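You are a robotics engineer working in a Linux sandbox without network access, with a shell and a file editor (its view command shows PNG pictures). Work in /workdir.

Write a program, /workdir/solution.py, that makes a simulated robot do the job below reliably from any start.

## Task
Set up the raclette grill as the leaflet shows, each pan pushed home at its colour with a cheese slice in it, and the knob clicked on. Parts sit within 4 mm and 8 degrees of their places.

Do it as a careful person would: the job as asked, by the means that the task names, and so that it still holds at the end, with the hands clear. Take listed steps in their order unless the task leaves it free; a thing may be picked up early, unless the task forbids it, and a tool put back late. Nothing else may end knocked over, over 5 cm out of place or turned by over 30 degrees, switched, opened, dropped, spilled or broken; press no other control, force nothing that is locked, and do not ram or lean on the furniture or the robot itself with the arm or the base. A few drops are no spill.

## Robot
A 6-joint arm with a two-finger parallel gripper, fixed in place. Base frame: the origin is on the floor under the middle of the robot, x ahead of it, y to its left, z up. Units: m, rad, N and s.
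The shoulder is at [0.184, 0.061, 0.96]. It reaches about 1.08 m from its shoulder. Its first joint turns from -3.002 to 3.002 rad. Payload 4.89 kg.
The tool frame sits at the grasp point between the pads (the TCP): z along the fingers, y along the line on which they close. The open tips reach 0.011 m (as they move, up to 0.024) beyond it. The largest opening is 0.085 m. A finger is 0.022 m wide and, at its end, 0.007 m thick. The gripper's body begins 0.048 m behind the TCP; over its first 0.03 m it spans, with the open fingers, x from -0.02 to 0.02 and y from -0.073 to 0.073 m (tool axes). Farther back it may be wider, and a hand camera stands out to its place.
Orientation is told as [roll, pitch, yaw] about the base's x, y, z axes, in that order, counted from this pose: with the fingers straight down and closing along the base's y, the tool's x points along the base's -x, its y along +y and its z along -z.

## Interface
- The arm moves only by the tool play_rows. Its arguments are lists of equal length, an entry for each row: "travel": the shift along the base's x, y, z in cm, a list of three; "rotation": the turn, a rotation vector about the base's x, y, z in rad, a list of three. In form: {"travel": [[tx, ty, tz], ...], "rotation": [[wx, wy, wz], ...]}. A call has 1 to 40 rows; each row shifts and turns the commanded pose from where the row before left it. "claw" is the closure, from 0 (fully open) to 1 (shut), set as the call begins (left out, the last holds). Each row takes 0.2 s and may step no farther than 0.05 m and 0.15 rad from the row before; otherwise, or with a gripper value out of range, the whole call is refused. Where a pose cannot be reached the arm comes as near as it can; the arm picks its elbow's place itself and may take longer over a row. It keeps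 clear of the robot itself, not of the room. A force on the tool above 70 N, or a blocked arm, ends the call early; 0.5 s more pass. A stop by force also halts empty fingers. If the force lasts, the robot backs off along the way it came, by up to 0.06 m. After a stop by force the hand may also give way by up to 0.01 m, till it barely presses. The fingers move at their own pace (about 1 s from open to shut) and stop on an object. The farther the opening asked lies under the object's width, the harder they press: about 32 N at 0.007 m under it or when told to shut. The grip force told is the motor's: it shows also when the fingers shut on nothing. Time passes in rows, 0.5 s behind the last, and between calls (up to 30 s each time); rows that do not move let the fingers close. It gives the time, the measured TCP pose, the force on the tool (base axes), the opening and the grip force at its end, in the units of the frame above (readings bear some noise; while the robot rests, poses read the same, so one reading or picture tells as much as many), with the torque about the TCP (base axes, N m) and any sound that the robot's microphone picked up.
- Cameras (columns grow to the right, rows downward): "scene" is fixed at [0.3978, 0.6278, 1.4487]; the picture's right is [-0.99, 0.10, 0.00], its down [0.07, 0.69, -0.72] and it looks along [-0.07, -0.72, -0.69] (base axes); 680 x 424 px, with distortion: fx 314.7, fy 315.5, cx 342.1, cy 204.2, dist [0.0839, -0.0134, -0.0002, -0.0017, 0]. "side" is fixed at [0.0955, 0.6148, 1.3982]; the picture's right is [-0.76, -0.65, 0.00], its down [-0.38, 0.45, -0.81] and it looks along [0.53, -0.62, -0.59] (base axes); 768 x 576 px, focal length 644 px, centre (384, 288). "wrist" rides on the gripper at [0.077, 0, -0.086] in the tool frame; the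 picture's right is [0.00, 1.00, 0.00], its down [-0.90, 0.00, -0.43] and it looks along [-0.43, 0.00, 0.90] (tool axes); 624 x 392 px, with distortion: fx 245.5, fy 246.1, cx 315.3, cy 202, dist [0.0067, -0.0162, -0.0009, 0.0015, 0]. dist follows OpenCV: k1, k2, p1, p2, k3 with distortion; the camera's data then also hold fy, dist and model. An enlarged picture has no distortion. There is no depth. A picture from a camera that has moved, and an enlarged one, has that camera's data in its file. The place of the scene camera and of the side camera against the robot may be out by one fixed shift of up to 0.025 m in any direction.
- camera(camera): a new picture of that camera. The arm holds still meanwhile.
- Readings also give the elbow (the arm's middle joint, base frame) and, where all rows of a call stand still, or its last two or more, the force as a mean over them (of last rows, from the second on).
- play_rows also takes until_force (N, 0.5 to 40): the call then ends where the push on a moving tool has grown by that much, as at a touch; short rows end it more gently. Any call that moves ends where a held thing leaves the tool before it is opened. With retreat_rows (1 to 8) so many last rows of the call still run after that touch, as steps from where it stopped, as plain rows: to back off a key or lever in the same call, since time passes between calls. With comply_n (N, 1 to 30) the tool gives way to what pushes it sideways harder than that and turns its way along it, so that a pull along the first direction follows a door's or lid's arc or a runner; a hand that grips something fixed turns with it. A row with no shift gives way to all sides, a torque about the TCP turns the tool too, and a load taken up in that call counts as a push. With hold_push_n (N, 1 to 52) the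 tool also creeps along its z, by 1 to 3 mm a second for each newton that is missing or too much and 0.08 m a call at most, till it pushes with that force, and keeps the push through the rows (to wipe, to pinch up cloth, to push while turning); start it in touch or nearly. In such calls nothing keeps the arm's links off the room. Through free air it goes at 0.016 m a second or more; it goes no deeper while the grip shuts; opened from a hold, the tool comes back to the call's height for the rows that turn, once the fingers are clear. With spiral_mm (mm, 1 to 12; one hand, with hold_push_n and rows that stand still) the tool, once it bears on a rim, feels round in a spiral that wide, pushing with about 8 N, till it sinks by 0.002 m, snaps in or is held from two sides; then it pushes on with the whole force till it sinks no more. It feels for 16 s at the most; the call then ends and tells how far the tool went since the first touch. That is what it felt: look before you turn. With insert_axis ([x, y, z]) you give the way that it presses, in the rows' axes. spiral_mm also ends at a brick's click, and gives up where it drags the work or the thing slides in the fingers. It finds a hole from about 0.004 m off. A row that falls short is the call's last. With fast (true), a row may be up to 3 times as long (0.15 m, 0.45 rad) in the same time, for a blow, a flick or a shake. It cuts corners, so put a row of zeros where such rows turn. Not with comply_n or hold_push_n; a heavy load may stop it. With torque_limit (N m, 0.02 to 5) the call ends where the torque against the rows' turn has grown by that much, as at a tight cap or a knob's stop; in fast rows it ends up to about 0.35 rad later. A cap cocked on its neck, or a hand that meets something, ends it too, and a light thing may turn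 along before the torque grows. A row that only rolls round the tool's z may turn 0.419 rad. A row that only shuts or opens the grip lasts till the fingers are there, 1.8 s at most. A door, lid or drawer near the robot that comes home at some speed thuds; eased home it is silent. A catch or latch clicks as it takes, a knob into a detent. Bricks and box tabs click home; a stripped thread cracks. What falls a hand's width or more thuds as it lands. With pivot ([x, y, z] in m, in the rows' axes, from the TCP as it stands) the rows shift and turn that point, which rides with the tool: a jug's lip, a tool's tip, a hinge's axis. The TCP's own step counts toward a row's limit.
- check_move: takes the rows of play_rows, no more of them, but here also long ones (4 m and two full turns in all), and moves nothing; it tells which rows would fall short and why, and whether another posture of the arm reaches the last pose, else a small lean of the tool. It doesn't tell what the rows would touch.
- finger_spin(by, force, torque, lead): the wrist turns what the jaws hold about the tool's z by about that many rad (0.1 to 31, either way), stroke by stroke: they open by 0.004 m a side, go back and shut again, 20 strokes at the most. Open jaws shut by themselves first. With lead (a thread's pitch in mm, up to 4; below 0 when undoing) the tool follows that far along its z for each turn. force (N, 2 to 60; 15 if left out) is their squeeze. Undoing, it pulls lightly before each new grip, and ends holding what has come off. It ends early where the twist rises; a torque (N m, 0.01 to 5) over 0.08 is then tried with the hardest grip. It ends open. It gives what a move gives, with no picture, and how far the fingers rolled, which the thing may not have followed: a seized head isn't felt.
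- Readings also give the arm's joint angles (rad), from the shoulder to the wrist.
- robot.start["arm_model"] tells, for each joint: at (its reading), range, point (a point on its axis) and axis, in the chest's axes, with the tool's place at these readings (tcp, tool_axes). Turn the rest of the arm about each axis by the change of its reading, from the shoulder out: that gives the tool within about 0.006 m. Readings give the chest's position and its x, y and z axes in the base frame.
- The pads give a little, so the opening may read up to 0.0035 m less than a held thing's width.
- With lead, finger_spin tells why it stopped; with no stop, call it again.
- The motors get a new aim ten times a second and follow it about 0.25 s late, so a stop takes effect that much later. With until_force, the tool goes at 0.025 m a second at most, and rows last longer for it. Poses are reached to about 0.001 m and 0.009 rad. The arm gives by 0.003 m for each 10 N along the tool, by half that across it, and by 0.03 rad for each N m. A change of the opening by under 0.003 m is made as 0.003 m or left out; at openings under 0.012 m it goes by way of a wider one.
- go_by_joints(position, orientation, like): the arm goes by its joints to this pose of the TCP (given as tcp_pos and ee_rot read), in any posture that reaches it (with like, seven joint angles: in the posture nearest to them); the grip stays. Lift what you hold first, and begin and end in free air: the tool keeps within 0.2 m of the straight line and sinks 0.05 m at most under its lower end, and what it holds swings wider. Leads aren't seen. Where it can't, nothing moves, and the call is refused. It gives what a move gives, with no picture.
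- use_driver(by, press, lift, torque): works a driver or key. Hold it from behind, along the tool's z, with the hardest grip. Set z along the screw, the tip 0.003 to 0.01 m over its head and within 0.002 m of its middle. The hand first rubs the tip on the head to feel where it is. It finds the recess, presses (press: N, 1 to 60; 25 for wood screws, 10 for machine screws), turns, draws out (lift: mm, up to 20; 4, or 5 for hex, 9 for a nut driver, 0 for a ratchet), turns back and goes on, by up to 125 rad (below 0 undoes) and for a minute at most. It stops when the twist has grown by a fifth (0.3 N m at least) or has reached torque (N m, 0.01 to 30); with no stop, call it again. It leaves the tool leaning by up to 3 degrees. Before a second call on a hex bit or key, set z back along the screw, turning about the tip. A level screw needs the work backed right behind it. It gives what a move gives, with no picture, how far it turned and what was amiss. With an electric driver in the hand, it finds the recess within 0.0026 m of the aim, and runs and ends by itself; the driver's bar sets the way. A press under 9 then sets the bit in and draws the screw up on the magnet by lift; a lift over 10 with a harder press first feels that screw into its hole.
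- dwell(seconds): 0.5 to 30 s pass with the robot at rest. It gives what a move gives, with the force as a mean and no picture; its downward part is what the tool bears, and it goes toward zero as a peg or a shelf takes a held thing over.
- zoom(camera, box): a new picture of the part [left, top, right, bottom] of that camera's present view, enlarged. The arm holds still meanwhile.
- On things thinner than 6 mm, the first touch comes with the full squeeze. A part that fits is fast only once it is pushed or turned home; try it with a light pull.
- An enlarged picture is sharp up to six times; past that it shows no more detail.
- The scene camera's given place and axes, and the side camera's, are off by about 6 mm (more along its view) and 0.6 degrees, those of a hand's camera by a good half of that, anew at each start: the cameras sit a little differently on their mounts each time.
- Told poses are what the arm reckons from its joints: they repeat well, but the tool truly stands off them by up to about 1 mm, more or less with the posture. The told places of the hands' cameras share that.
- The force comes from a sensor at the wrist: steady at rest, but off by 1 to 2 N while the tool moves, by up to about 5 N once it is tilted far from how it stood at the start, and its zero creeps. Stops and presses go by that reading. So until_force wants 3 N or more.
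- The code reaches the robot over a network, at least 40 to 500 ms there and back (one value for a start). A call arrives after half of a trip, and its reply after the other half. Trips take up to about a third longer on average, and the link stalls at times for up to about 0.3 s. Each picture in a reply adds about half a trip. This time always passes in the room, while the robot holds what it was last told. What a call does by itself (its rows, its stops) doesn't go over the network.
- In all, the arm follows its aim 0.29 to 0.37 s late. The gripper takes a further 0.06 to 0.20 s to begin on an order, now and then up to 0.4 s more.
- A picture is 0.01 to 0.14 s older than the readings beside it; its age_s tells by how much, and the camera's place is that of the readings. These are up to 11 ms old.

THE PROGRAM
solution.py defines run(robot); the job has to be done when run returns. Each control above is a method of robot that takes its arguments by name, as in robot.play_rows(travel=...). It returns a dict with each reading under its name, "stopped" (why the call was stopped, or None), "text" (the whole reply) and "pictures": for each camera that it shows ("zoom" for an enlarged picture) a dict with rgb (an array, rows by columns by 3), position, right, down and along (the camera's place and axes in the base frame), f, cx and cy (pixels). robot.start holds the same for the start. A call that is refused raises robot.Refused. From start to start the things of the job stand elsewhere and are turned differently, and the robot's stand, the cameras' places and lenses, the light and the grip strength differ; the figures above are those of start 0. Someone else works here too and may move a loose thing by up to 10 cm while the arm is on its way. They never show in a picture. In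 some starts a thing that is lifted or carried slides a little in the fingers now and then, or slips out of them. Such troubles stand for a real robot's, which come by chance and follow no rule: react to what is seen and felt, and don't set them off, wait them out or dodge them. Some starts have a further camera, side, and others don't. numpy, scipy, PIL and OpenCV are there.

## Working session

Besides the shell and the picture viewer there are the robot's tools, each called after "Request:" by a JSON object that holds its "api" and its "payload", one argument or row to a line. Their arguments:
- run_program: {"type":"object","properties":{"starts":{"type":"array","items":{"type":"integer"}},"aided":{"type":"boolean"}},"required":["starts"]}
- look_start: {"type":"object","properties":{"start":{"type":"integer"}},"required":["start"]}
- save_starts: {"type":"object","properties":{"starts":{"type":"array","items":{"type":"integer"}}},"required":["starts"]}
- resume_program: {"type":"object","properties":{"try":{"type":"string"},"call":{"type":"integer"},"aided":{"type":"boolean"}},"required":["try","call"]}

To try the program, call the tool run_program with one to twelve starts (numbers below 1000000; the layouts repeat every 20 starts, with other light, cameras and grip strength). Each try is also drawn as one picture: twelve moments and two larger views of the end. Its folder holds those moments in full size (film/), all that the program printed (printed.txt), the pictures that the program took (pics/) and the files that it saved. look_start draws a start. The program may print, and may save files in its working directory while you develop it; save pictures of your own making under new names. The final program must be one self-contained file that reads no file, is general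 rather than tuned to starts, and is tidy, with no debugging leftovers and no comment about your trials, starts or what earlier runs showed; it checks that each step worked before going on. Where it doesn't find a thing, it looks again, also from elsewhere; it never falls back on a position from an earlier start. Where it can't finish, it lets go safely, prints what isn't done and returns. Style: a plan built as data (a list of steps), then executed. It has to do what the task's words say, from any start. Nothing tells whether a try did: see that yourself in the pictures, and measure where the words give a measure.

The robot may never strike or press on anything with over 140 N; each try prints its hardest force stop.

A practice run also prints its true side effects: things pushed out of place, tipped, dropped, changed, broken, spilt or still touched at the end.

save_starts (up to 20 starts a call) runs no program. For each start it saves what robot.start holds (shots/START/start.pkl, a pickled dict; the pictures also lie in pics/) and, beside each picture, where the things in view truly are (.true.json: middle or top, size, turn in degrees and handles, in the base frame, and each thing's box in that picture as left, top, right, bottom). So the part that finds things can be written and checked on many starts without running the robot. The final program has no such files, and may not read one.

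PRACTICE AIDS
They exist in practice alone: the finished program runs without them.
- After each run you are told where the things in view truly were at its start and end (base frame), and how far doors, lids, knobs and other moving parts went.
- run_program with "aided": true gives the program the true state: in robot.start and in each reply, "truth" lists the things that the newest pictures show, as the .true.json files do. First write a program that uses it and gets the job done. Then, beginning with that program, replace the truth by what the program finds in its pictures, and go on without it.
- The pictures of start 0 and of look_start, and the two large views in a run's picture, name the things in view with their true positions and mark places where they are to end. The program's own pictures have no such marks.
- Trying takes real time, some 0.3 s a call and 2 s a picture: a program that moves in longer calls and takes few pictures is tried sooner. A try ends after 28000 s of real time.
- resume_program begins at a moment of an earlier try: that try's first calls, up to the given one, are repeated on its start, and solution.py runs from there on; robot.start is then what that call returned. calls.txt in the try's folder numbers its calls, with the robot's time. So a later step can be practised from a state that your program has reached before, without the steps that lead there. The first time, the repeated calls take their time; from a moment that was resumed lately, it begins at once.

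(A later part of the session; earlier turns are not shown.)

View /workdir/v/a.png

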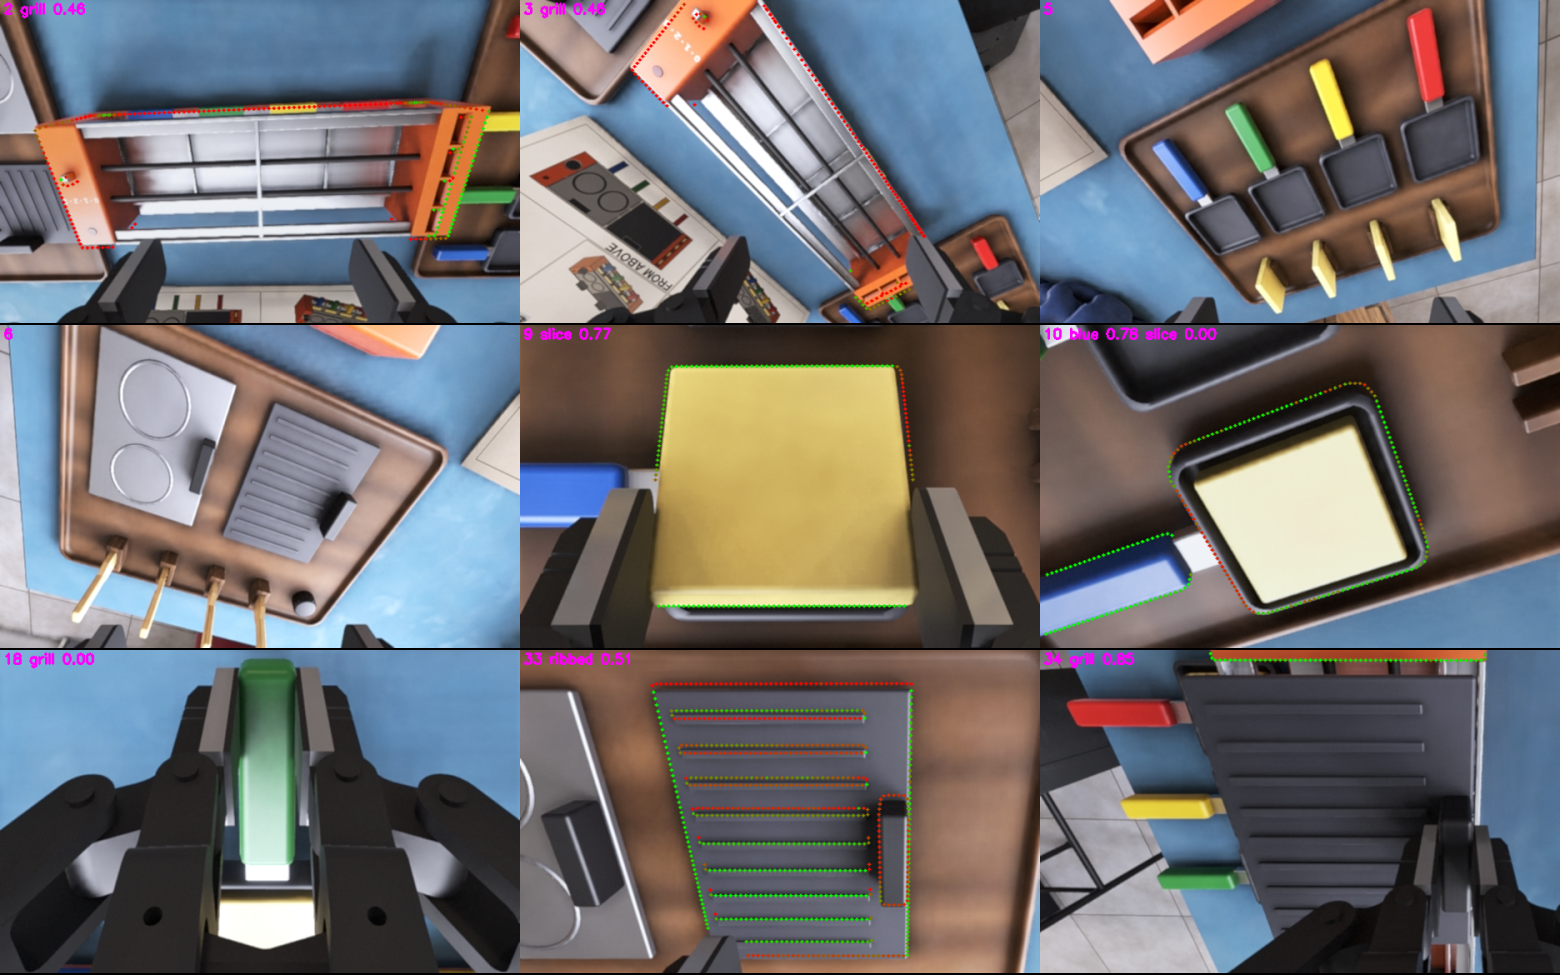

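```bash
cd /workdir; ls; wc -l src/*; cat src/10_geometry.py src/20_shapes.py
```

```text
dev
pics
runs
shots
solution.py
src
start0
tools_view.py
v
  120 src/10_geometry.py
   84 src/20_shapes.py
  261 src/30_vision.py
  101 src/40_arm.py
  104 src/50_kinds.py
  185 src/60_scene.py
  174 src/70_job.py
 1029 total
"""Sets up the raclette grill as its leaflet shows.

Every part is found by fitting its outline in pictures of the wrist camera, looked at again in
the fingers, eased into its place under a force guard, and checked there by picture.
Lengths are in mm and angles in degrees; a pose is a 4 x 4 matrix.
"""
import copy
import itertools
from dataclasses import dataclass
from functools import lru_cache

import cv2
import numpy as np
from scipy.spatial import ConvexHull
from scipy.spatial.transform import Rotation

inv = np.linalg.inv
norm = np.linalg.norm


# ---------------------------------------------------------------- poses and solids

def shift(x=0.0, y=0.0, z=0.0):
    pose = np.eye(4)
    pose[:3, 3] = x, y, z
    return pose


def turn(x=0.0, y=0.0, z=0.0):
    """The turn by the rotation vector (x, y, z)."""
    pose = np.eye(4)
    pose[:3, :3] = Rotation.from_rotvec([x, y, z], degrees=True).as_matrix()
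    return pose


def turn_of(pose):
    return Rotation.from_matrix(pose[:3, :3]).as_rotvec(degrees=True)


def spot(pose):
    return pose[:3, 3]


def moved(pose, points):
    return np.asarray(points, float) @ pose[:3, :3].T + pose[:3, 3]


def heading(pose):
    return np.degrees(np.arctan2(pose[1, 0], pose[0, 0]))


def slant(direction):
    """The angle between a unit vector and straight up."""
    return np.degrees(np.arccos(np.clip(direction[2], -1, 1)))


class Solid:
    """A convex piece of one colour (None: it only hides and obstructs)."""

    def __init__(self, colour, points):
        hull = ConvexHull(points)
        self.colour = colour
        self.points = hull.points[hull.vertices]
        self.planes = np.unique(hull.equations.round(5), axis=0)
        self.middle = (self.points.min(0) + self.points.max(0)) / 2
        self.radius = norm(self.points - self.middle, axis=1).max()

    def at(self, pose):
        solid = copy.copy(self)
        solid.points, solid.middle = moved(pose, self.points), moved(pose, self.middle)
        solid.planes = self.planes @ inv(pose)
        return solid

    def distance(self, points):
        """A lower bound of each point's distance, negative inside."""
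        return (points @ self.planes[:, :3].T + self.planes[:, 3]).max(axis=1)

    def gap(self, other):
        """A lower bound of the gap to another solid, negative where they overlap."""
        return max((b.points @ a.planes[:, :3].T + a.planes[:, 3]).min(axis=0).max()
                   for a, b in ((self, other), (other, self)))

    def hides(self, eye, points, margin, beyond=1.0):
        """Whether the sight lines from eye to points pass through the solid grown by margin."""
        start = self.planes[:, :3] @ eye + self.planes[:, 3] - margin
        rate = (points - eye) @ self.planes[:, :3].T
        crossing = -start / np.where(rate == 0, 1e-9, rate)
        enter = np.where(rate < 0, crossing, 0).max(axis=1)
        leave = np.where(rate >= 0, crossing, beyond).min(axis=1)
        return enter < leave


def block(colour, xs, ys, zs, corner=0.0, edge=0.0):
    """A box whose upright corners and whose level edges are rounded by these radii."""
    corner = max(corner, edge)
    arc = np.radians(np.linspace(0, 90, 7 if corner > 8 else 3))
    points = []
    for lean in np.radians([0, 45, 90] if edge else [0]):
        reach, rise = corner - edge * (1 - np.cos(lean)), edge * (1 - np.sin(lean))
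        for i, j, z in itertools.product((0, 1), (0, 1), (zs[0] + rise, zs[1] - rise)):
            points += [(xs[i] + (2 * i - 1) * (reach * np.cos(a) - corner),
                        ys[j] + (2 * j - 1) * (reach * np.sin(a) - corner), z) for a in arc]
    return Solid(colour, np.array(points))


def about(middle, size):
    return middle - size / 2, middle + size / 2


def clear(body, poses, obstacles, margin):
    """Whether the body keeps the margin from all obstacles at each of the poses."""
    middles, radii = np.array([o.middle for o in obstacles]), np.array([o.radius for o in obstacles])
    for pose, solid in itertools.product(poses, body):
        solid = solid.at(pose)
        near = np.flatnonzero(norm(middles - solid.middle, axis=1) < radii + solid.radius + margin)
        if any(solid.gap(obstacles[i]) < margin for i in near):
            return False
    return True


# ---------------------------------------------------------------- the kit and the hand
# Each part's frame lies under its middle. The grill's x points to its knob, its y to its back.

LANES = (-103.5, -34.5, 34.5, 103.5)
SLOTS = [(-155, y) for y in (40.5, 13.5, -13.5, -40.5)]
SHAFT = (155, -14.8)
PAN_COLOURS = ("red", "yellow", "green", "blue")
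BOWL = 35.3

GRILL = [
    block("orange", (138, 172), (-56, 56), (4, 79), edge=2),
    block("orange", (-172, -138), (-56, 56), (4, 79)),
    block("orange", (-171, 171), (-56, 56), (4, 18)),
    block(None, (-138, 138), (-56, 56), (18, 20)),
    block(None, (-138, 138), (-56, -44), (66, 77)),
    block(None, (-138, 138), (44, 56), (66, 77)),
    block(None, (-138, 138), (33, 56), (20, 36)),
    block(None, (-138, 138), about(-15.5, 6), (57, 63)),
    block(None, (-138, 138), about(15.5, 6), (57, 63)),
    block(None, (-1.5, 1.5), (-53, 53), (70, 77)),
    block("line", about(SHAFT[0], 5.5), about(SHAFT[1], 5.5), (79, 88)),
    *[block("line", about(x, 10.3), about(y, 24), (79, 79.1)) for x, y in SLOTS],
]


def pan(colour):
    return [block(colour, about(0, 16.3), (-67, -6.2), (5, 18), edge=2.7),
            block("grey", about(0, 63.4), about(BOWL, 63.4), (0, 12.3), corner=6, edge=3),
            block(None, (-6.5, 6.5), (-7, 4), (8, 12))]


PLATE = [block("grey", (-67, 67), (-52, 52), (0, 4.1)),
         block("black", (-22, 22), about(45, 12), (4.1, 28), edge=2)]
RIBBED = PLATE + [block("line", about(13.9 * i, 3), (-46, 33), (4.1, 5.3)) for i in range(-4, 5)]
PANCAKE = PLATE + [block("line", about(x, 55.2), about(-6.3, 55.2), (4.1, 5.1), corner=27.6) for x in (-32.1, 32.1)]
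SLICE = [block("cream", (-25, 25), (-25, 25), (0, 8), edge=1.4)]
KNOB = [Solid("grey", [(radius * np.cos(a), radius * np.sin(a), z) for a in np.radians(range(0, 360, 15))
                       for radius, z in ((13.2, 0), (13.7, 4), (13.7, 17.5), (12.2, 20))])]
SCRAPER = [block("cream", about(0, 12.1), about(0, 7.3), (58, 112), edge=2.2),
           block("cream", about(0, 20.4), about(0, 4.8), (0, 46)),
           block(None, (-10, 10), (-3.6, 3.6), (45, 61))]
TRAY = [block("tray", about(0, 331), about(0, 246), (7, 14), corner=20),
        block(None, about(0, 331), about(0, 246), (0, 6))]


TRAY_RIMS = [block(None, about(side * 161, 9), about(0, 246), (0, 14)) for side in (-1, 1)] + [
    block(None, about(0, 331), about(side * 118.5, 9), (0, 14)) for side in (-1, 1)]
SLICE_HOLDER = [block(None, (-21, 21), (-25, -13), about(4, 22))]
SCRAPER_HOLDER = [block(None, (-14, 14), (-9, 9), (0, 24))]
ROOM = [block(None, (-800, 800), (-260, 600), (-40, 0)),  # the table, and where the leaflet leans
        Solid(None, [(x, y, z) for x in (-215, 215) for y, z in ((115, 0), (235, 320), (450, 0), (450, 320))])]


def fingertip(opening):
    """How far the fingertips reach beyond the tool frame."""
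    return np.sqrt(57.15 ** 2 - (opening / 2 - 6) ** 2) - 32.7


def pads(opening):
    """The two finger pads in the tool frame."""
    tip = fingertip(opening)
    flat = [block("line", about(0, 21.2), (tip - 37.5, tip), about(side * (opening / 2 + 3.7), 7.25), corner=3)
            for side in (-1, 1)]
    return [Solid("line", solid.points[:, [0, 2, 1]]) for solid in flat]


@lru_cache(maxsize=64)
def fingers(opening):
    """Bounds of the two fingers and their links in the tool frame."""
    tip, half = fingertip(opening), opening / 2

    def piece(side, *sections):
        return Solid(None, [(x, side * y, z) for z, width, ys in sections for x in (-width, width) for y in ys])

    return [solid for side in (-1, 1) for solid in (
        piece(side, (tip, 9, (half, half + 7)), (tip - 7, 11, (half, half + 13)), (tip - 38, 13.5, (half, half + 16))),
        piece(side, (tip - 30, 13.5, (half + 3, half + 14)), (tip - 44, 13.5, (half, half + 31)),
              (-45, 20, (half / 2, half / 5 + 64)), (-100, 20, (0, 66))))]


HAND = [block(None, (-38, 38), (-38, 38), (-240, -85), corner=20), block(None, (-55, -33), (-25, 25), (-130, -83))]
CAMERA = [block(None, (64, 95), (-25, 25), (-125, -82))]
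```

```bash
cd /workdir; cat src/30_vision.py src/40_arm.py
```

```text
# ---------------------------------------------------------------- seeing

SHADES = {  # how each material looks, from deep shade to glare
    "grey": "100e0d 2a2828 45403e 525053 918c88 c8c4c0 f0f0f0",
    "tray": "271a12 4a3223 523320 9a623d a87650 917664 be8c5a cc9c70",
    "table": "2d3c48 3d5b72 5b8094 83adc2 b4e0f8",
    "orange": "5c2317 722714 962e13 d35023 e5662a db6037 f98b3a fcae4b",
    "red": "bb1d18 cd2721 df342b d74139 ef766c",
    "yellow": "cfa422 f5df36 eddb43 fcf868 fdfb85",
    "green": "213b17 378836 459844 4e964d 7bc275",
    "blue": "141f3c 1f3a7f 366dcd 5070b5 94b0e0",
    "cream": "664e25 ad8837 b8904c d4ac6d dbc067 e5d07e e6ca91 f4ea9b f5e8b7 f9f7ba fbf8dc",
}


def colour_tables():
    """For each material, how likely it is at each colour of a 64 x 64 x 64 cube."""
    def tint(rgb):
        r, g, b = np.log(np.float32(rgb) + 12).T
        glare = np.clip((np.max(rgb, axis=1) - 215) / 40, 0, 1)
        return np.stack([r - g, g - b, (r + g + b) / 15 + 0.2 * glare], axis=1)

    cube = tint(np.indices((64, 64, 64)).reshape(3, -1).T * 4 + 2)
    likeness = {}
    for name, shades in SHADES.items():
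        tints = tint([list(bytes.fromhex(shade)) for shade in shades.split()])
        gaps = [norm(cube - one, axis=1) / (0.06 + 0.08 * norm(one[:2])) for one in tints]
        likeness[name] = (1 + np.min(gaps, axis=0) ** 2 / 4) ** -4
    total = sum(likeness.values()) + 1e-4
    likeness["cream"] += likeness["yellow"]
    return {name: np.float32(value / total).reshape(64, 64, 64) for name, value in likeness.items()}


COLOURS = colour_tables()


def sample(image, pixels):
    count = pixels.size // 2
    rows = np.resize(np.float32(pixels), (count // 256 + 1, 256, 2))
    values = cv2.remap(image, rows, None, cv2.INTER_LINEAR, borderMode=cv2.BORDER_REPLICATE)
    return values.reshape((-1,) + image.shape[2:])[:count].reshape(pixels.shape[:-1] + image.shape[2:])


def camera_pose(picture):
    pose = shift(*1000 * np.array(picture["position"]))
    pose[:3, :3] = Rotation.from_matrix(np.array([picture[k] for k in ("right", "down", "along")]).T).as_matrix()
    return pose


class View:
    """One undistorted picture of the wrist camera, and the hand as it stood."""

    def __init__(self, picture, tool, opening, mount):
        self.told, self.mount, self.tool, self.opening = camera_pose(picture), mount, tool, opening
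        self.focal, self.centre = picture["f"], np.array([picture["cx"], picture["cy"]])
        self.rgb = cv2.GaussianBlur(np.float32(picture["rgb"]), (0, 0), 0.8)
        self.size = np.array(self.rgb.shape[1::-1])
        self.hand = (HAND + fingers(round(opening)), tool)
        self.maps = {}

    @property
    def camera(self):
        return self.told @ self.mount

    def project(self, points):
        local = moved(inv(self.camera), points)
        return self.centre + self.focal * local[..., :2] / np.maximum(local[..., 2:], 1)

    def frames(self, pixels, margin=3):
        return ((pixels > margin) & (pixels < self.size - 1 - margin)).all(axis=-1)

    def map(self, colour):
        """Each pixel's likeness to a colour; "line" is an edge between any two colours."""
        if colour not in self.maps:
            if colour == "line":
                self.maps[colour] = np.zeros(self.rgb.shape[:2], np.float32)
            elif colour == "black":
                self.maps[colour] = self.map("grey") * np.exp(-self.rgb.mean(axis=2) / 90)
            else:
                r, g, b = np.moveaxis(np.uint8(self.rgb) // 4, 2, 0)
                self.maps[colour] = COLOURS[colour][r, g, b]
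        return self.maps[colour]

    def blank(self, shape, pose):
        """Takes a known thing's colours out of the picture, lest it be found again as another."""
        for solid in shape:
            corners = moved(pose, solid.points)
            if solid.colour in SHADES and moved(inv(self.camera), corners)[:, 2].min() > 10:
                ring = cv2.convexHull(np.int32(self.project(corners)))
                cv2.fillConvexPoly(self.map("cream" if solid.colour == "yellow" else solid.colour), ring, 0)


def outline(view, shape, pose, screens=(), spacing=6.0):
    """Points on the unhidden outline of each solid: (colour, points, outward directions)."""
    eye = spot(view.camera)
    pieces = []
    for solid in shape:
        if solid.colour:
            corners = moved(pose, solid.points)
            pixels = view.project(corners)
            ring = cv2.convexHull(np.float32(pixels), returnPoints=False)[:, 0]
            ring = np.append(ring, ring[0])
            way = np.r_[0, np.cumsum(norm(np.diff(pixels[ring], axis=0), axis=1))]
            stops = np.linspace(0, way[-1], int(np.clip(way[-1] / spacing, 8, 250)), endpoint=False)
            side = np.searchsorted(way, stops, side="right") - 1
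            run = corners[ring[side + 1]] - corners[ring[side]]
            points = corners[ring[side]] + run * ((stops - way[side]) / np.diff(way)[side])[:, None]
            outward = np.cross(run, points - eye)
            pieces.append((solid, points, outward / norm(outward, axis=1)[:, None]))
    owners = np.concatenate([[shape.index(solid)] * len(points) for solid, points, _ in pieces])
    colours = np.array([shape[owner].colour for owner in owners])
    points, outward = (np.vstack([piece[k] for piece in pieces]) for k in (1, 2))
    seen = np.ones(len(points), bool)
    for solids, place in [(shape, pose), *screens]:
        own = solids is shape and place is pose
        local_eye, local = moved(inv(place), eye), moved(inv(place), points + 0.6 * outward)
        rays = (local - local_eye) / norm(local - local_eye, axis=1)[:, None]
        for index, solid in enumerate(solids):
            near = norm(np.cross(rays, solid.middle - local_eye), axis=1) < solid.radius + 2
            near &= seen & ~(own & (owners == index))
            if near.any():
                blends = (colours[near] == solid.colour) & (solid.colour != "line")
                seen[near] = ~solid.hides(local_eye, local[near], -0.2 if own else 1.0,
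                                          np.where(blends, 1.1, 1.0)[:, None])
    return colours[seen], points[seen], outward[seen]


@dataclass
class Edges:
    """What a picture shows along an outline."""
    points: np.ndarray
    outward: np.ndarray
    gap: np.ndarray       # from the outline outward to the edge found
    trust: np.ndarray     # 0 to 1: how sharp that edge is, and how well its colours suit
    fill: np.ndarray      # 0 to 1: how far the solid's colour reaches up to the outline and no farther
    noise: np.ndarray

    def weights(self, reach):
        return self.trust / (1 + (self.gap / np.maximum(self.noise, reach / 4)) ** 2) / self.noise ** 2

    def support(self):
        return (np.minimum(self.trust * 2.5, 1) * np.exp(-(self.gap / self.noise) ** 2 / 8) + self.fill) / 2


def find_edges(view, shape, pose, reach, screens=()):
    """The likeliest edge within reach of each point of the outline."""
    colours, points, outward = outline(view, shape, pose, screens)
    framed = view.frames(view.project(points))
    colours, points, outward = colours[framed], points[framed], outward[framed]
    if not len(points):
        return Edges(points, outward, *np.zeros((4, 0)))
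    across = view.project(points + outward) - view.project(points)
    pixel = 1 / norm(across, axis=1)
    side = int(np.clip(0.8 / np.median(pixel), 2, 5))
    span = int(reach / np.median(pixel)) + 2 + side
    steps = np.arange(-span, span + 1)
    path = view.project(points)[:, None] + (across * pixel[:, None])[:, None] * steps[:, None]
    rgb = sample(view.rgb, path)
    around, change = cv2.blur(rgb, (2 * side + 3, 1)) + 15, np.gradient(rgb, axis=1)
    level = around.mean(axis=2)
    shading = change.mean(axis=2) / level
    slope = np.hypot(shading, 1.5 * norm(change - around * shading[..., None], axis=2) / level)
    sharp = slope / (slope + 0.018)
    suits, fill = np.full(slope.shape, 0.5), np.full(len(points), np.nan)
    for colour in set(colours) - {"line"}:
        likeness = sample(view.map(colour), path[colours == colour])
        drop = np.roll(likeness, side, axis=1) - np.roll(likeness, -side, axis=1)
        suits[colours == colour] = np.clip(0.1 * np.roll(likeness, side, axis=1) + drop, 0.02, 1)
        inner, outer = likeness[:, span - side - 1], likeness[:, span + side + 2]
        fill[colours == colour] = inner * (1 - 0.8 * outer)
    peak = (slope >= np.roll(slope, 1, axis=1)) & (slope > np.roll(slope, -1, axis=1))
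    trust = sharp ** 2 * suits * peak * (abs(steps) <= span - side)
    best = np.argmax(trust * np.exp(-(steps / (span - side)) ** 2), axis=1).clip(1, 2 * span - 1)
    rows = np.arange(len(points))
    before, top, after = (slope[rows, best + k] for k in (-1, 0, 1))
    fine = np.clip((after - before) / (2 * (2 * top - before - after) + 1e-6), -0.5, 0.5)
    gap, trust, noise = (steps[best] + fine) * pixel, trust[rows, best], np.hypot(0.25, 0.5 * pixel)
    fill=np.where(np.isnan(fill),np.minimum(trust * 2.5, 1) * np.exp(-(gap / noise) ** 2 / 8),fill)
    return Edges(points, outward, gap, trust, fill, noise)


def levers(edges, frame):
    """How each edge point moves outward with a shift and a turn of frame."""
    outward = edges.outward @ frame[:3, :3]
    return np.c_[outward, np.radians(np.cross(moved(inv(frame), edges.points), outward))]


def twist(amounts):
    return shift(*amounts[:3]) @ turn(*amounts[3:])


REACHES = (5, 4, 3, 2, 1.5, 1, 1)
INDEPENDENT = 0.1  # neighbouring outline points err alike, so each counts for less


def fit(views, shape, pose, spread, frame=None, screens=(), reaches=REACHES):
    """Refines a pose, which may be out by spread along and about the axes of frame.

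    Gives the pose and the share of its outline that the pictures bear out.
    """
    frame = shift(*spot(pose)) if frame is None else frame
    relative, amounts = inv(frame) @ pose, np.zeros(6)
    stiffness = np.diag(1 / np.maximum(spread, 1e-3) ** 2)
    for reach in reaches:
        normal, pull = stiffness.copy(), -stiffness @ amounts
        for view in views:
            edges = find_edges(view, shape, pose, reach, [view.hand, *screens])
            rows = levers(edges, frame @ shift(*amounts[:3]))
            weighted = rows.T * edges.weights(reach) * INDEPENDENT
            normal, pull = normal + weighted @ rows, pull + weighted @ edges.gap
        amounts = amounts + np.linalg.solve(normal, pull)
        pose = frame @ twist(amounts) @ relative
    support = np.concatenate([find_edges(view, shape, pose, 1, [view.hand, *screens]).support() for view in views])
    return pose, support.sum() / (len(support) + 5)


def calibrate(views, grill):
    """Finds how the camera truly sits on the hand, together with the grill's pose."""
    start, amounts = grill, np.zeros(12)
    stiffness = np.diag(1 / np.array([20, 20, 20, 0.01, 0.01, 5] + [3] * 3 + [0.5] * 3) ** 2)
    for reach in (8, 8, 6) + REACHES:
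        normal, pull = stiffness.copy(), -stiffness @ amounts
        for view in views:
            for shape, pose, screens in ((GRILL, grill, [view.hand]), (pads(view.opening), view.tool, [])):
                edges = find_edges(view, shape, pose, reach, screens)
                rows = np.c_[levers(edges, grill) * (shape is GRILL), -levers(edges, view.camera)]
                weighted = rows.T * edges.weights(reach) * INDEPENDENT
                normal, pull = normal + weighted @ rows, pull + weighted @ edges.gap
        amounts = amounts + np.linalg.solve(normal, pull)
        grill = start @ twist(amounts[:6])
        for view in views:
            view.mount = twist(amounts[6:])
    return views[0].mount, grill


def rough_poses(view, shape, rests, ground, grain):
    """Poses on the ground points, the likeliest first, at which the shape's colours fill its outline."""
    shape = [solid for solid in shape if solid.colour in SHADES]
    pixel = np.median(norm(ground - spot(view.camera), axis=1)) / view.focal
    maps = {solid.colour: cv2.GaussianBlur(view.map(solid.colour), (0, 0), 0.4 * grain / pixel) for solid in shape}
    found = []
    for rest in rests:
        likely = ground
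        for solid in shape[:2]:
            pixels = view.project(likely + moved(rest, solid.middle))
            likely = likely[view.frames(pixels) & (sample(maps[solid.colour], pixels) > 0.2)]
        tiles = likely[:, :2] // (15 * grain) @ [1000, 1]
        for tile in np.unique(tiles):
            places = likely[tiles == tile]
            middle = places.mean(axis=0)
            colours, points, outward = outline(view, shape, shift(*middle) @ rest, (), 2 * grain / pixel)
            scores = np.zeros(len(places))
            for colour in set(colours):
                rim, step = points[colours == colour] - middle, 0.8 * grain * outward[colours == colour]
                inner, outer = (view.project(places[:, None] + rim + k * step) for k in (-1, 1))
                contrast = sample(maps[colour], inner) - sample(maps[colour], outer)
                scores += (contrast * view.frames(outer, 0)).sum(axis=1) / (len(colours) + 5)
            found.append((scores.max(), shift(*places[scores.argmax()]) @ rest))
    return [pose for score, pose in sorted(found, key=lambda item: -item[0]) if score > 0.1]


# ---------------------------------------------------------------- the arm

DOWN = turn(y=180)  # the tool with its fingers straight down


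class Trouble(Exception):
    """Something went otherwise than planned, and has to be looked at afresh."""


def wrist_middle(pose):
    """The tool's yaw at which the last joint is in the middle of its range."""
    x, y = spot(pose)[:2] - (60, 0)
    return np.degrees(np.arctan2(y, x) - np.arcsin(min(1, 133 / np.hypot(x, y))))


def bearing(pose):
    """A tool pose as position, yaw within the last joint's range, and lean about x and y."""
    z, w = Rotation.from_matrix((pose @ DOWN)[:3, :3]).as_quat()[2:]
    middle = wrist_middle(pose)
    yaw = middle + (np.degrees(2 * np.arctan2(z, w)) - middle + 180) % 360 - 180
    return np.r_[spot(pose), yaw, turn_of(turn(z=-yaw) @ pose @ DOWN)[:2]]


def stance(x, y, z, yaw, roll=0.0, pitch=0.0):
    return shift(x, y, z) @ turn(z=yaw) @ turn(roll, pitch) @ DOWN


def path(poses, stride, swing):
    """The poses after the first, with more between them so that no step exceeds stride or swing."""
    steps = []
    for start, end in zip(map(bearing, poses), map(bearing, poses[1:])):
        count = int(max(norm((end - start)[:3]) / stride, norm((end - start)[3:]) / swing)) + 1
        steps += [stance(*between) for between in np.linspace(start, end, count + 1)[1:]]
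    return steps


def rows(poses):
    pairs = list(zip(poses, poses[1:]))
    return dict(travel=[((spot(b) - spot(a)) / 10).tolist() for a, b in pairs],
                rotation=[np.radians(turn_of(b @ inv(a))).tolist() for a, b in pairs])


class Arm:
    def __init__(self, robot):
        self.robot, self.snaps, self.mount = robot, 0, np.eye(4)
        self.read(robot.start)
        self.lens = (robot.start["pictures"] if "wrist" in robot.start["pictures"]
                     else robot.camera(camera="wrist")["pictures"])["wrist"]
        self.eye = inv(self.pose) @ camera_pose(self.lens)

    def read(self, reply):
        roll, pitch, yaw = np.degrees(reply["ee_rot"])
        self.pose = shift(*1000 * np.array(reply["tcp_pos"])) @ turn(z=yaw) @ turn(y=pitch) @ turn(x=roll) @ DOWN
        self.opening = 1000 * reply["opening"]
        self.snaps += any("heard" in line and "snap" in line for line in reply["text"].splitlines())
        return reply["stopped"] or ""

    def body(self, opening=None):
        return HAND + CAMERA + fingers(round(self.opening if opening is None else opening))

    def reaches(self, poses):
        steps = [self.pose] + path([self.pose, *poses], 200, 45)
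        try:
            return "every row is in reach" in self.robot.check_move(**rows(steps))["text"]
        except self.robot.Refused:
            return False

    def move(self, *poses, stride=40, guard=None):
        """Goes through the poses; tells whether it got there before the force grew by guard."""
        steps = path([self.pose, *poses], stride, np.clip(stride / 4, 1, 7.5))
        steps = [self.pose, *steps] + steps[-1:]
        for first in range(0, len(steps) - 1, 40):
            options = {"until_force": guard} if guard else {}
            stopped = self.read(self.robot.play_rows(**rows(steps[first:first + 41]), **options))
            if stopped and guard and "left the tool" not in stopped:
                return False
            if stopped:
                raise Trouble(stopped)
        if norm(spot(self.pose) - spot(poses[-1])) > 10:
            raise Trouble("the arm fell short")
        return True

    def grip(self, opening):
        claw = float(np.clip(1 - opening / 85, 0, 1))
        self.read(self.robot.play_rows(travel=[[0, 0, 0]], rotation=[[0, 0, 0]], claw=claw))

    def view(self, points):
        """A picture from where the hand stands, enlarged to the points."""
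        self.read(self.robot.dwell(seconds=0.8))
        local = moved(inv(self.pose @ self.eye @ self.mount), points)
        size = np.array(self.lens["rgb"].shape[1::-1])
        pixels = self.lens["f"] * local[:, :2] / np.maximum(local[:, 2:], 1) + (self.lens["cx"], self.lens["cy"])
        low, high = pixels.min(axis=0).clip(0, size), pixels.max(axis=0).clip(0, size)
        half = size / 2 * np.clip(max((high - low) / size), 1 / 5, 1)
        middle = ((low + high) / 2).clip(half, size - half)
        box = np.int32(np.r_[middle - half, middle + half]).tolist()
        picture = self.robot.zoom(camera="wrist", box=box)["pictures"]["zoom"]
        self.pose = camera_pose(picture) @ inv(self.eye)
        return View(picture, self.pose, self.opening, self.mount)
```

```bash
cd /workdir; cat src/50_kinds.py src/60_scene.py
```

```text
# ---------------------------------------------------------------- how each kind of part is handled

SAME = np.eye(4)


def spun(pose, step, span=360):
    return [turn(z=angle) @ pose for angle in np.arange(0, span, step)]


@dataclass
class Grasp:
    """The fingertips' place in the part's frame, and the part's width between them."""
    tip: tuple
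    spin: float
    lean: float
    width: float

    @property
    def tool(self):
        return stance(*self.tip, self.spin, 0, self.lean) @ shift(z=-fingertip(self.width))


@dataclass
class Leg:
    """A guarded stretch of the way in. A touch within slack of its end counts as getting there."""
    end: np.ndarray
    stride: float
    guard: float = 4
    slack: float = 1


@dataclass
class Kind:
    shape: list
    rests: list                # poses on level ground as it is laid out
    fallen: list               # and further ones after a fall
    twins: list                # turns that leave it looking the same
    grasps: list               # the best first
    endings: list              # poses against its seat at which it may be let go
    way_in: list               # from where it is lined up to that ending
    least_support: float
    lift: float = 30
    squeeze: float = 85        # how far under its width the fingers are told to shut
    holder: tuple = ()
    grain: float = 3


def pan_kind(colour):
    return Kind(pan(colour), spun(SAME, 10), [], [SAME],
                [Grasp((0, y, 5), 90, lean, 16) for y in (-55, -35) for lean in (14, 0, -15)], [SAME],
                [Leg(shift(0, -96, 8), 0), Leg(shift(0, -4, 8), 5), Leg(shift(0, -4, 0), 1.5, 3, 3),
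                 Leg(shift(0, 0.7, 0), 1, 4, 3)], least_support=0.55)


def plate_kind(shape):
    return Kind(shape, spun(SAME, 10), [], [SAME],
                [Grasp((0, 45, 11), spin, lean, 12) for lean in (0, 15, -15) for spin in (0, 180)], [SAME],
                [Leg(shift(z=25), 0), Leg(shift(z=7), 5), Leg(shift(z=-0.7), 1, 4, 2.2)], least_support=0.45, grain=6)


SLICE_KIND = Kind(
    SLICE, spun(shift(0, 4, 25) @ turn(x=90), 15, 180), spun(SAME, 15, 90),
    spun(SAME, 90) + spun(shift(z=8) @ turn(y=180), 90),
    [Grasp((0, 11, z), 90 * side, lean * side, 50) for z, lean in ((4, 60), (4.5, 25), (1.5, 0)) for side in (1, -1)],
    spun(shift(0, -23.5, 3) @ turn(x=25) @ shift(0, 25, 0), 90),
    [Leg(shift(z=35), 0), Leg(shift(z=4), 5), Leg(SAME, 1.5, 3, 3)], least_support=0.5, squeeze=2.5, holder=SLICE_HOLDER)
KNOB_KIND = Kind(
    KNOB, [SAME], spun(shift(0, 10, 14) @ turn(x=90), 20), spun(SAME, 90),
    [Grasp((0, 0, 9), spin, 0, 27.5) for spin in (0, 45)], spun(SAME, 90),
    [Leg(shift(z=25), 0), Leg(shift(z=11), 5), Leg(shift(z=5), 1.5, 6, 2), Leg(shift(z=-8), 2, 28, 20)], least_support=0.33)
SCRAPER_KIND = Kind(
    SCRAPER, spun(SAME, 45, 180), spun(shift(0, 56, 3.6) @ turn(x=90), 6), spun(SAME, 180),
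    [Grasp((0, 0, 92), 0, 0, 7)] + [Grasp((0, -1.5, 92), 90, lean, 12) for lean in (-45, 45)],
    spun(SAME, 180) + spun(shift(z=22), 180),
    [Leg(shift(z=55), 0), Leg(shift(z=3), 3), Leg(shift(z=-0.7), 1, 4, 3)], least_support=0.3, lift=55,
    holder=SCRAPER_HOLDER)


class Part:
    """A thing whose pose is kept against what bears it: the hand, the grill, a pan, or else the room."""

    def __init__(self, name, kind):
        self.name, self.kind, self.base, self.local, self.doubtful = name, kind, None, None, True

    @property
    def pose(self):
        return self.local if self.base is None else self.base.pose @ self.local

    @property
    def middle(self):
        points = np.vstack([solid.points for solid in self.kind.shape])
        return moved(self.pose, (points.min(axis=0) + points.max(axis=0)) / 2)

    def set(self, pose, base=None):
        self.base, self.local = base, pose if base is None else inv(base.pose) @ pose

    def rides(self, base):
        return self.base is base or isinstance(self.base, Part) and self.base.rides(base)

    def surround(self, margin):
        points = np.vstack([moved(self.pose, solid.points) for solid in self.kind.shape])
        return np.vstack([points + margin * step for step in np.r_[np.eye(3), -np.eye(3)]])


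# ---------------------------------------------------------------- the table and what lies on it

TABLE_HEIGHT = 740  # roughly; the grill's pose gives it exactly
LEVEL = (8, 8, 0.7, 0.05, 0.05, 20)
TILTED = (8, 8, 8, 20, 20, 20)
IN_HAND = (2, 0.3, 3, 0.7, 3, 0.7)


def grid(middle, radius, grain):
    steps = np.arange(-radius, radius, grain)
    return np.stack(np.meshgrid(steps, steps, [0.0]), axis=-1).reshape(-1, 3) + middle


def apart(shape, a, b):
    """The farthest that a corner of the shape at one pose lies from those at the other."""
    corners = np.vstack([solid.points[::4] for solid in shape[:2]])
    every = np.vstack([solid.points for solid in shape[:2]])
    return norm(moved(a, corners)[:, None] - moved(b, every), axis=2).min(axis=1).max()


def distinct(shape, poses, gap, count):
    kept = []
    for pose in poses:
        if len(kept) < count and all(apart(shape, pose, other) > gap for other in kept):
            kept.append(pose)
    return kept


def raised(pose, height):
    return shift(z=max(0, height - pose[2, 3])) @ pose


class Scene:
    def __init__(self, arm):
        self.arm = arm
        self.grill = Part("grill", Kind(GRILL, [turn(z=a) for a in range(-130, -49, 5)], [], [SAME], [], [], [], 0.4))
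        self.parts, self.trays, self.fixtures, self.room = [], [], [], []

    def known(self):
        return [part for part in [self.grill, *self.parts] if part.local is not None]

    def load(self):
        return [part for part in self.known() if part.rides(self.arm)]

    def screens(self, part):
        others = [(other.kind.shape, other.pose) for other in self.known() if other is not part]
        return others + self.fixtures

    def obstacles(self, without=()):
        things = [(part.kind.shape, part.pose) for part in self.known() if part not in without]
        things += [(TRAY[1:] + TRAY_RIMS, tray) for tray in self.trays] + self.fixtures + self.room
        return [solid.at(pose) for shape, pose in things for solid in shape if solid.colour != "line"]

    def ground(self, points):
        """The points that are over the table, set on the table, a tray or the grill."""
        points = points.copy()
        points[:, 2] = self.grill.pose[2, 3]
        for pose, half, height in [(tray, (160, 118), 6) for tray in self.trays] + [(self.grill.pose, (172, 56), 79)]:
            points[(abs(moved(inv(pose), points)[:, :2]) < half).all(axis=1), 2] += height
        return points[(abs(moved(inv(self.grill.pose), points)[:, :2]) < (600, 230)).all(axis=1)]

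    # ---- getting about

    def route(self, target, detour=()):
        """The lowest way to the target that is clear of everything and within reach."""
        start, load = self.arm.pose, self.load()
        body = self.arm.body() + [solid.at(inv(start) @ part.pose) for part in load for solid in part.kind.shape
                                  if solid.colour != "line"]
        obstacles = self.obstacles(load)
        if obstacles and not clear(body, [target], obstacles, 2) or abs(bearing(target)[3] - wrist_middle(target)) > 165:
            return None
        refusals = 0
        for height in min(start[2, 3], target[2, 3]) + np.arange(0, 330, 15):
            for between in [(), detour][:1 + bool(detour)]:
                way = [raised(pose, height) for pose in (start, *between, target)]
                if not obstacles or clear(body, path(way, 15, 8), obstacles, 6) and clear(
                        body, path([way[-1], target], 15, 8), obstacles, 2):
                    if self.arm.reaches(way + [target]):
                        return way + [target]
                    refusals += 1
                    if refusals > 2 or not self.arm.reaches([target]):
                        return None
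        return None

    def travel(self, target, detour=()):
        way = self.route(target, detour)
        if way is None:
            raise Trouble("no clear way there")
        self.arm.move(*way, stride=25 if self.load() else 40)

    def look(self, points, distance, swing, pitch=-12):
        """Points the hand at the points, its camera swung aside from the robot's side, and takes a picture."""
        middle = (points.min(axis=0) + points.max(axis=0)) / 2
        yaw = np.degrees(np.arctan2(middle[1], middle[0]))
        for more, share, lean in itertools.product((0, 60), (1, 0.5), (pitch, 0, 15, -35)):
            way = self.route(stance(*middle, yaw + swing * share, 0, lean) @ shift(z=-distance - more))
            if way is not None:
                self.arm.move(*way, stride=25 if self.load() else 40)
                return self.arm.view(points)
        raise Trouble("no place to look from")

    # ---- finding things

    def survey(self):
        """Finds the grill and the trays, and calibrates the camera on the grill."""
        for x, y, yaw in ((560, 50, 0), (480, 200, 25), (480, -100, -25), (650, 50, 0)):
            self.arm.move(stance(x, y, TABLE_HEIGHT + 400, yaw, 0, 12))
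            table = grid((x, y, TABLE_HEIGHT), 600, 8)
            table = table[abs(table[:, 0] - x) < 250]
            overview = self.arm.view(table)
            found = self.candidates(overview, self.grill, table, 8, 4)
            if found and found[0][0] > 0.3:
                self.grill.set(found[0][1])
                self.room = [(ROOM, self.grill.pose)]
                views = [self.look(self.grill.surround(15), 150, swing, 0) for swing in (0, 55, -55)]
                self.arm.mount, pose = calibrate(views, self.grill.pose)
                self.grill.set(pose)
                if self.refit(self.grill, views, LEVEL):
                    break
        else:
            raise Trouble("the grill is not to be seen")
        self.room, overview.mount = [(ROOM, self.grill.pose)], self.arm.mount
        tray = Part("tray", Kind(TRAY, [turn(z=a) for a in range(-25, 26, 5)], [], [SAME], [], [], [], 0.4))
        for side in (-1, 1):
            beside = table[side * moved(inv(pose), table)[:, 0] > 250] + (0, 0, pose[2, 3] - TABLE_HEIGHT)
            found = self.candidates(overview, tray, beside, 8, 3)
            self.trays += [pose for support, pose in found[:1] if support > tray.kind.least_support]
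        return views

    def take_stock(self):
        """Looks at both sides of the grill and notes where each part lies."""
        sights = []
        for side in (-1, 1):
            middle = moved(self.grill.pose, (side * 335, 0, 6))
            middle = next((spot(tray) for tray in self.trays if norm(spot(tray) - middle) < 150), middle)
            area = middle + np.array(list(itertools.product((-150, 150), (-110, 110), (0, 60))))
            sights.append((self.look(area, 200, -side * 40), middle))
        for part in self.parts:
            found = []
            for view, middle in sights:
                ground = self.ground(grid(middle, 165, part.kind.grain))
                found += self.candidates(view, part, ground[abs(ground[:, 1] - middle[1]) < 125], part.kind.grain, 5)
            support, pose = max(found, key=lambda item: item[0], default=(0, None))
            if support > 0.8 * part.kind.least_support:
                part.set(pose)
                part.doubtful = False
                self.fixtures += [(part.kind.holder, pose)] * bool(part.kind.holder)
                for view, _ in sights:
                    view.blank(part.kind.shape, pose)

    def candidates(self, view, part, ground, grain, count, fallen=False):
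        """Where the picture may show the part: (support, pose), the best first."""
        kind = part.kind
        rough = rough_poses(view, kind.shape, kind.rests + kind.fallen * fallen, ground, grain)
        fits = [fit([view], kind.shape, pose, LEVEL, screens=self.screens(part), reaches=(2 * grain, 1.5 * grain) + REACHES)
                for pose in distinct(kind.shape, rough, 5 * grain, count)]
        return sorted([(support, pose) for pose, support in fits], key=lambda item: -item[0])

    def refit(self, part, views, spread, frame=None, share=1.0):
        """Corrects the part's pose if the pictures bear it out, and tells whether they do."""
        frame = shift(*part.middle) if frame is None else frame
        pose, support = fit(views, part.kind.shape, part.pose, spread, frame, self.screens(part))
        if support > share * part.kind.least_support:
            part.set(pose, part.base)
        return support > share * part.kind.least_support

    def study(self, part):
        """Looks closely from two sides at where the part should be, and tells whether it is there."""
        views = [self.look(part.surround(25), 110, swing) for swing in (-45, 45)]
        if part.base is not None:
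            self.refit(part.base, views, (1.5, 1.5, 0.3, 0.05, 0.05, 0.5), share=0.5)
        pose, support = fit(views, part.kind.shape, part.pose, (3, 3, 2, 2, 2, 5), shift(*part.middle), self.screens(part))
        if support > part.kind.least_support:
            part.set(pose, part.base)
            return True
        return False

    def locate(self, part):
        if not self.load():
            self.arm.grip(85)
        if part.local is None or not self.study(part):
            raise Trouble(f"the {part.name} is not to be seen")
        part.doubtful = False
```

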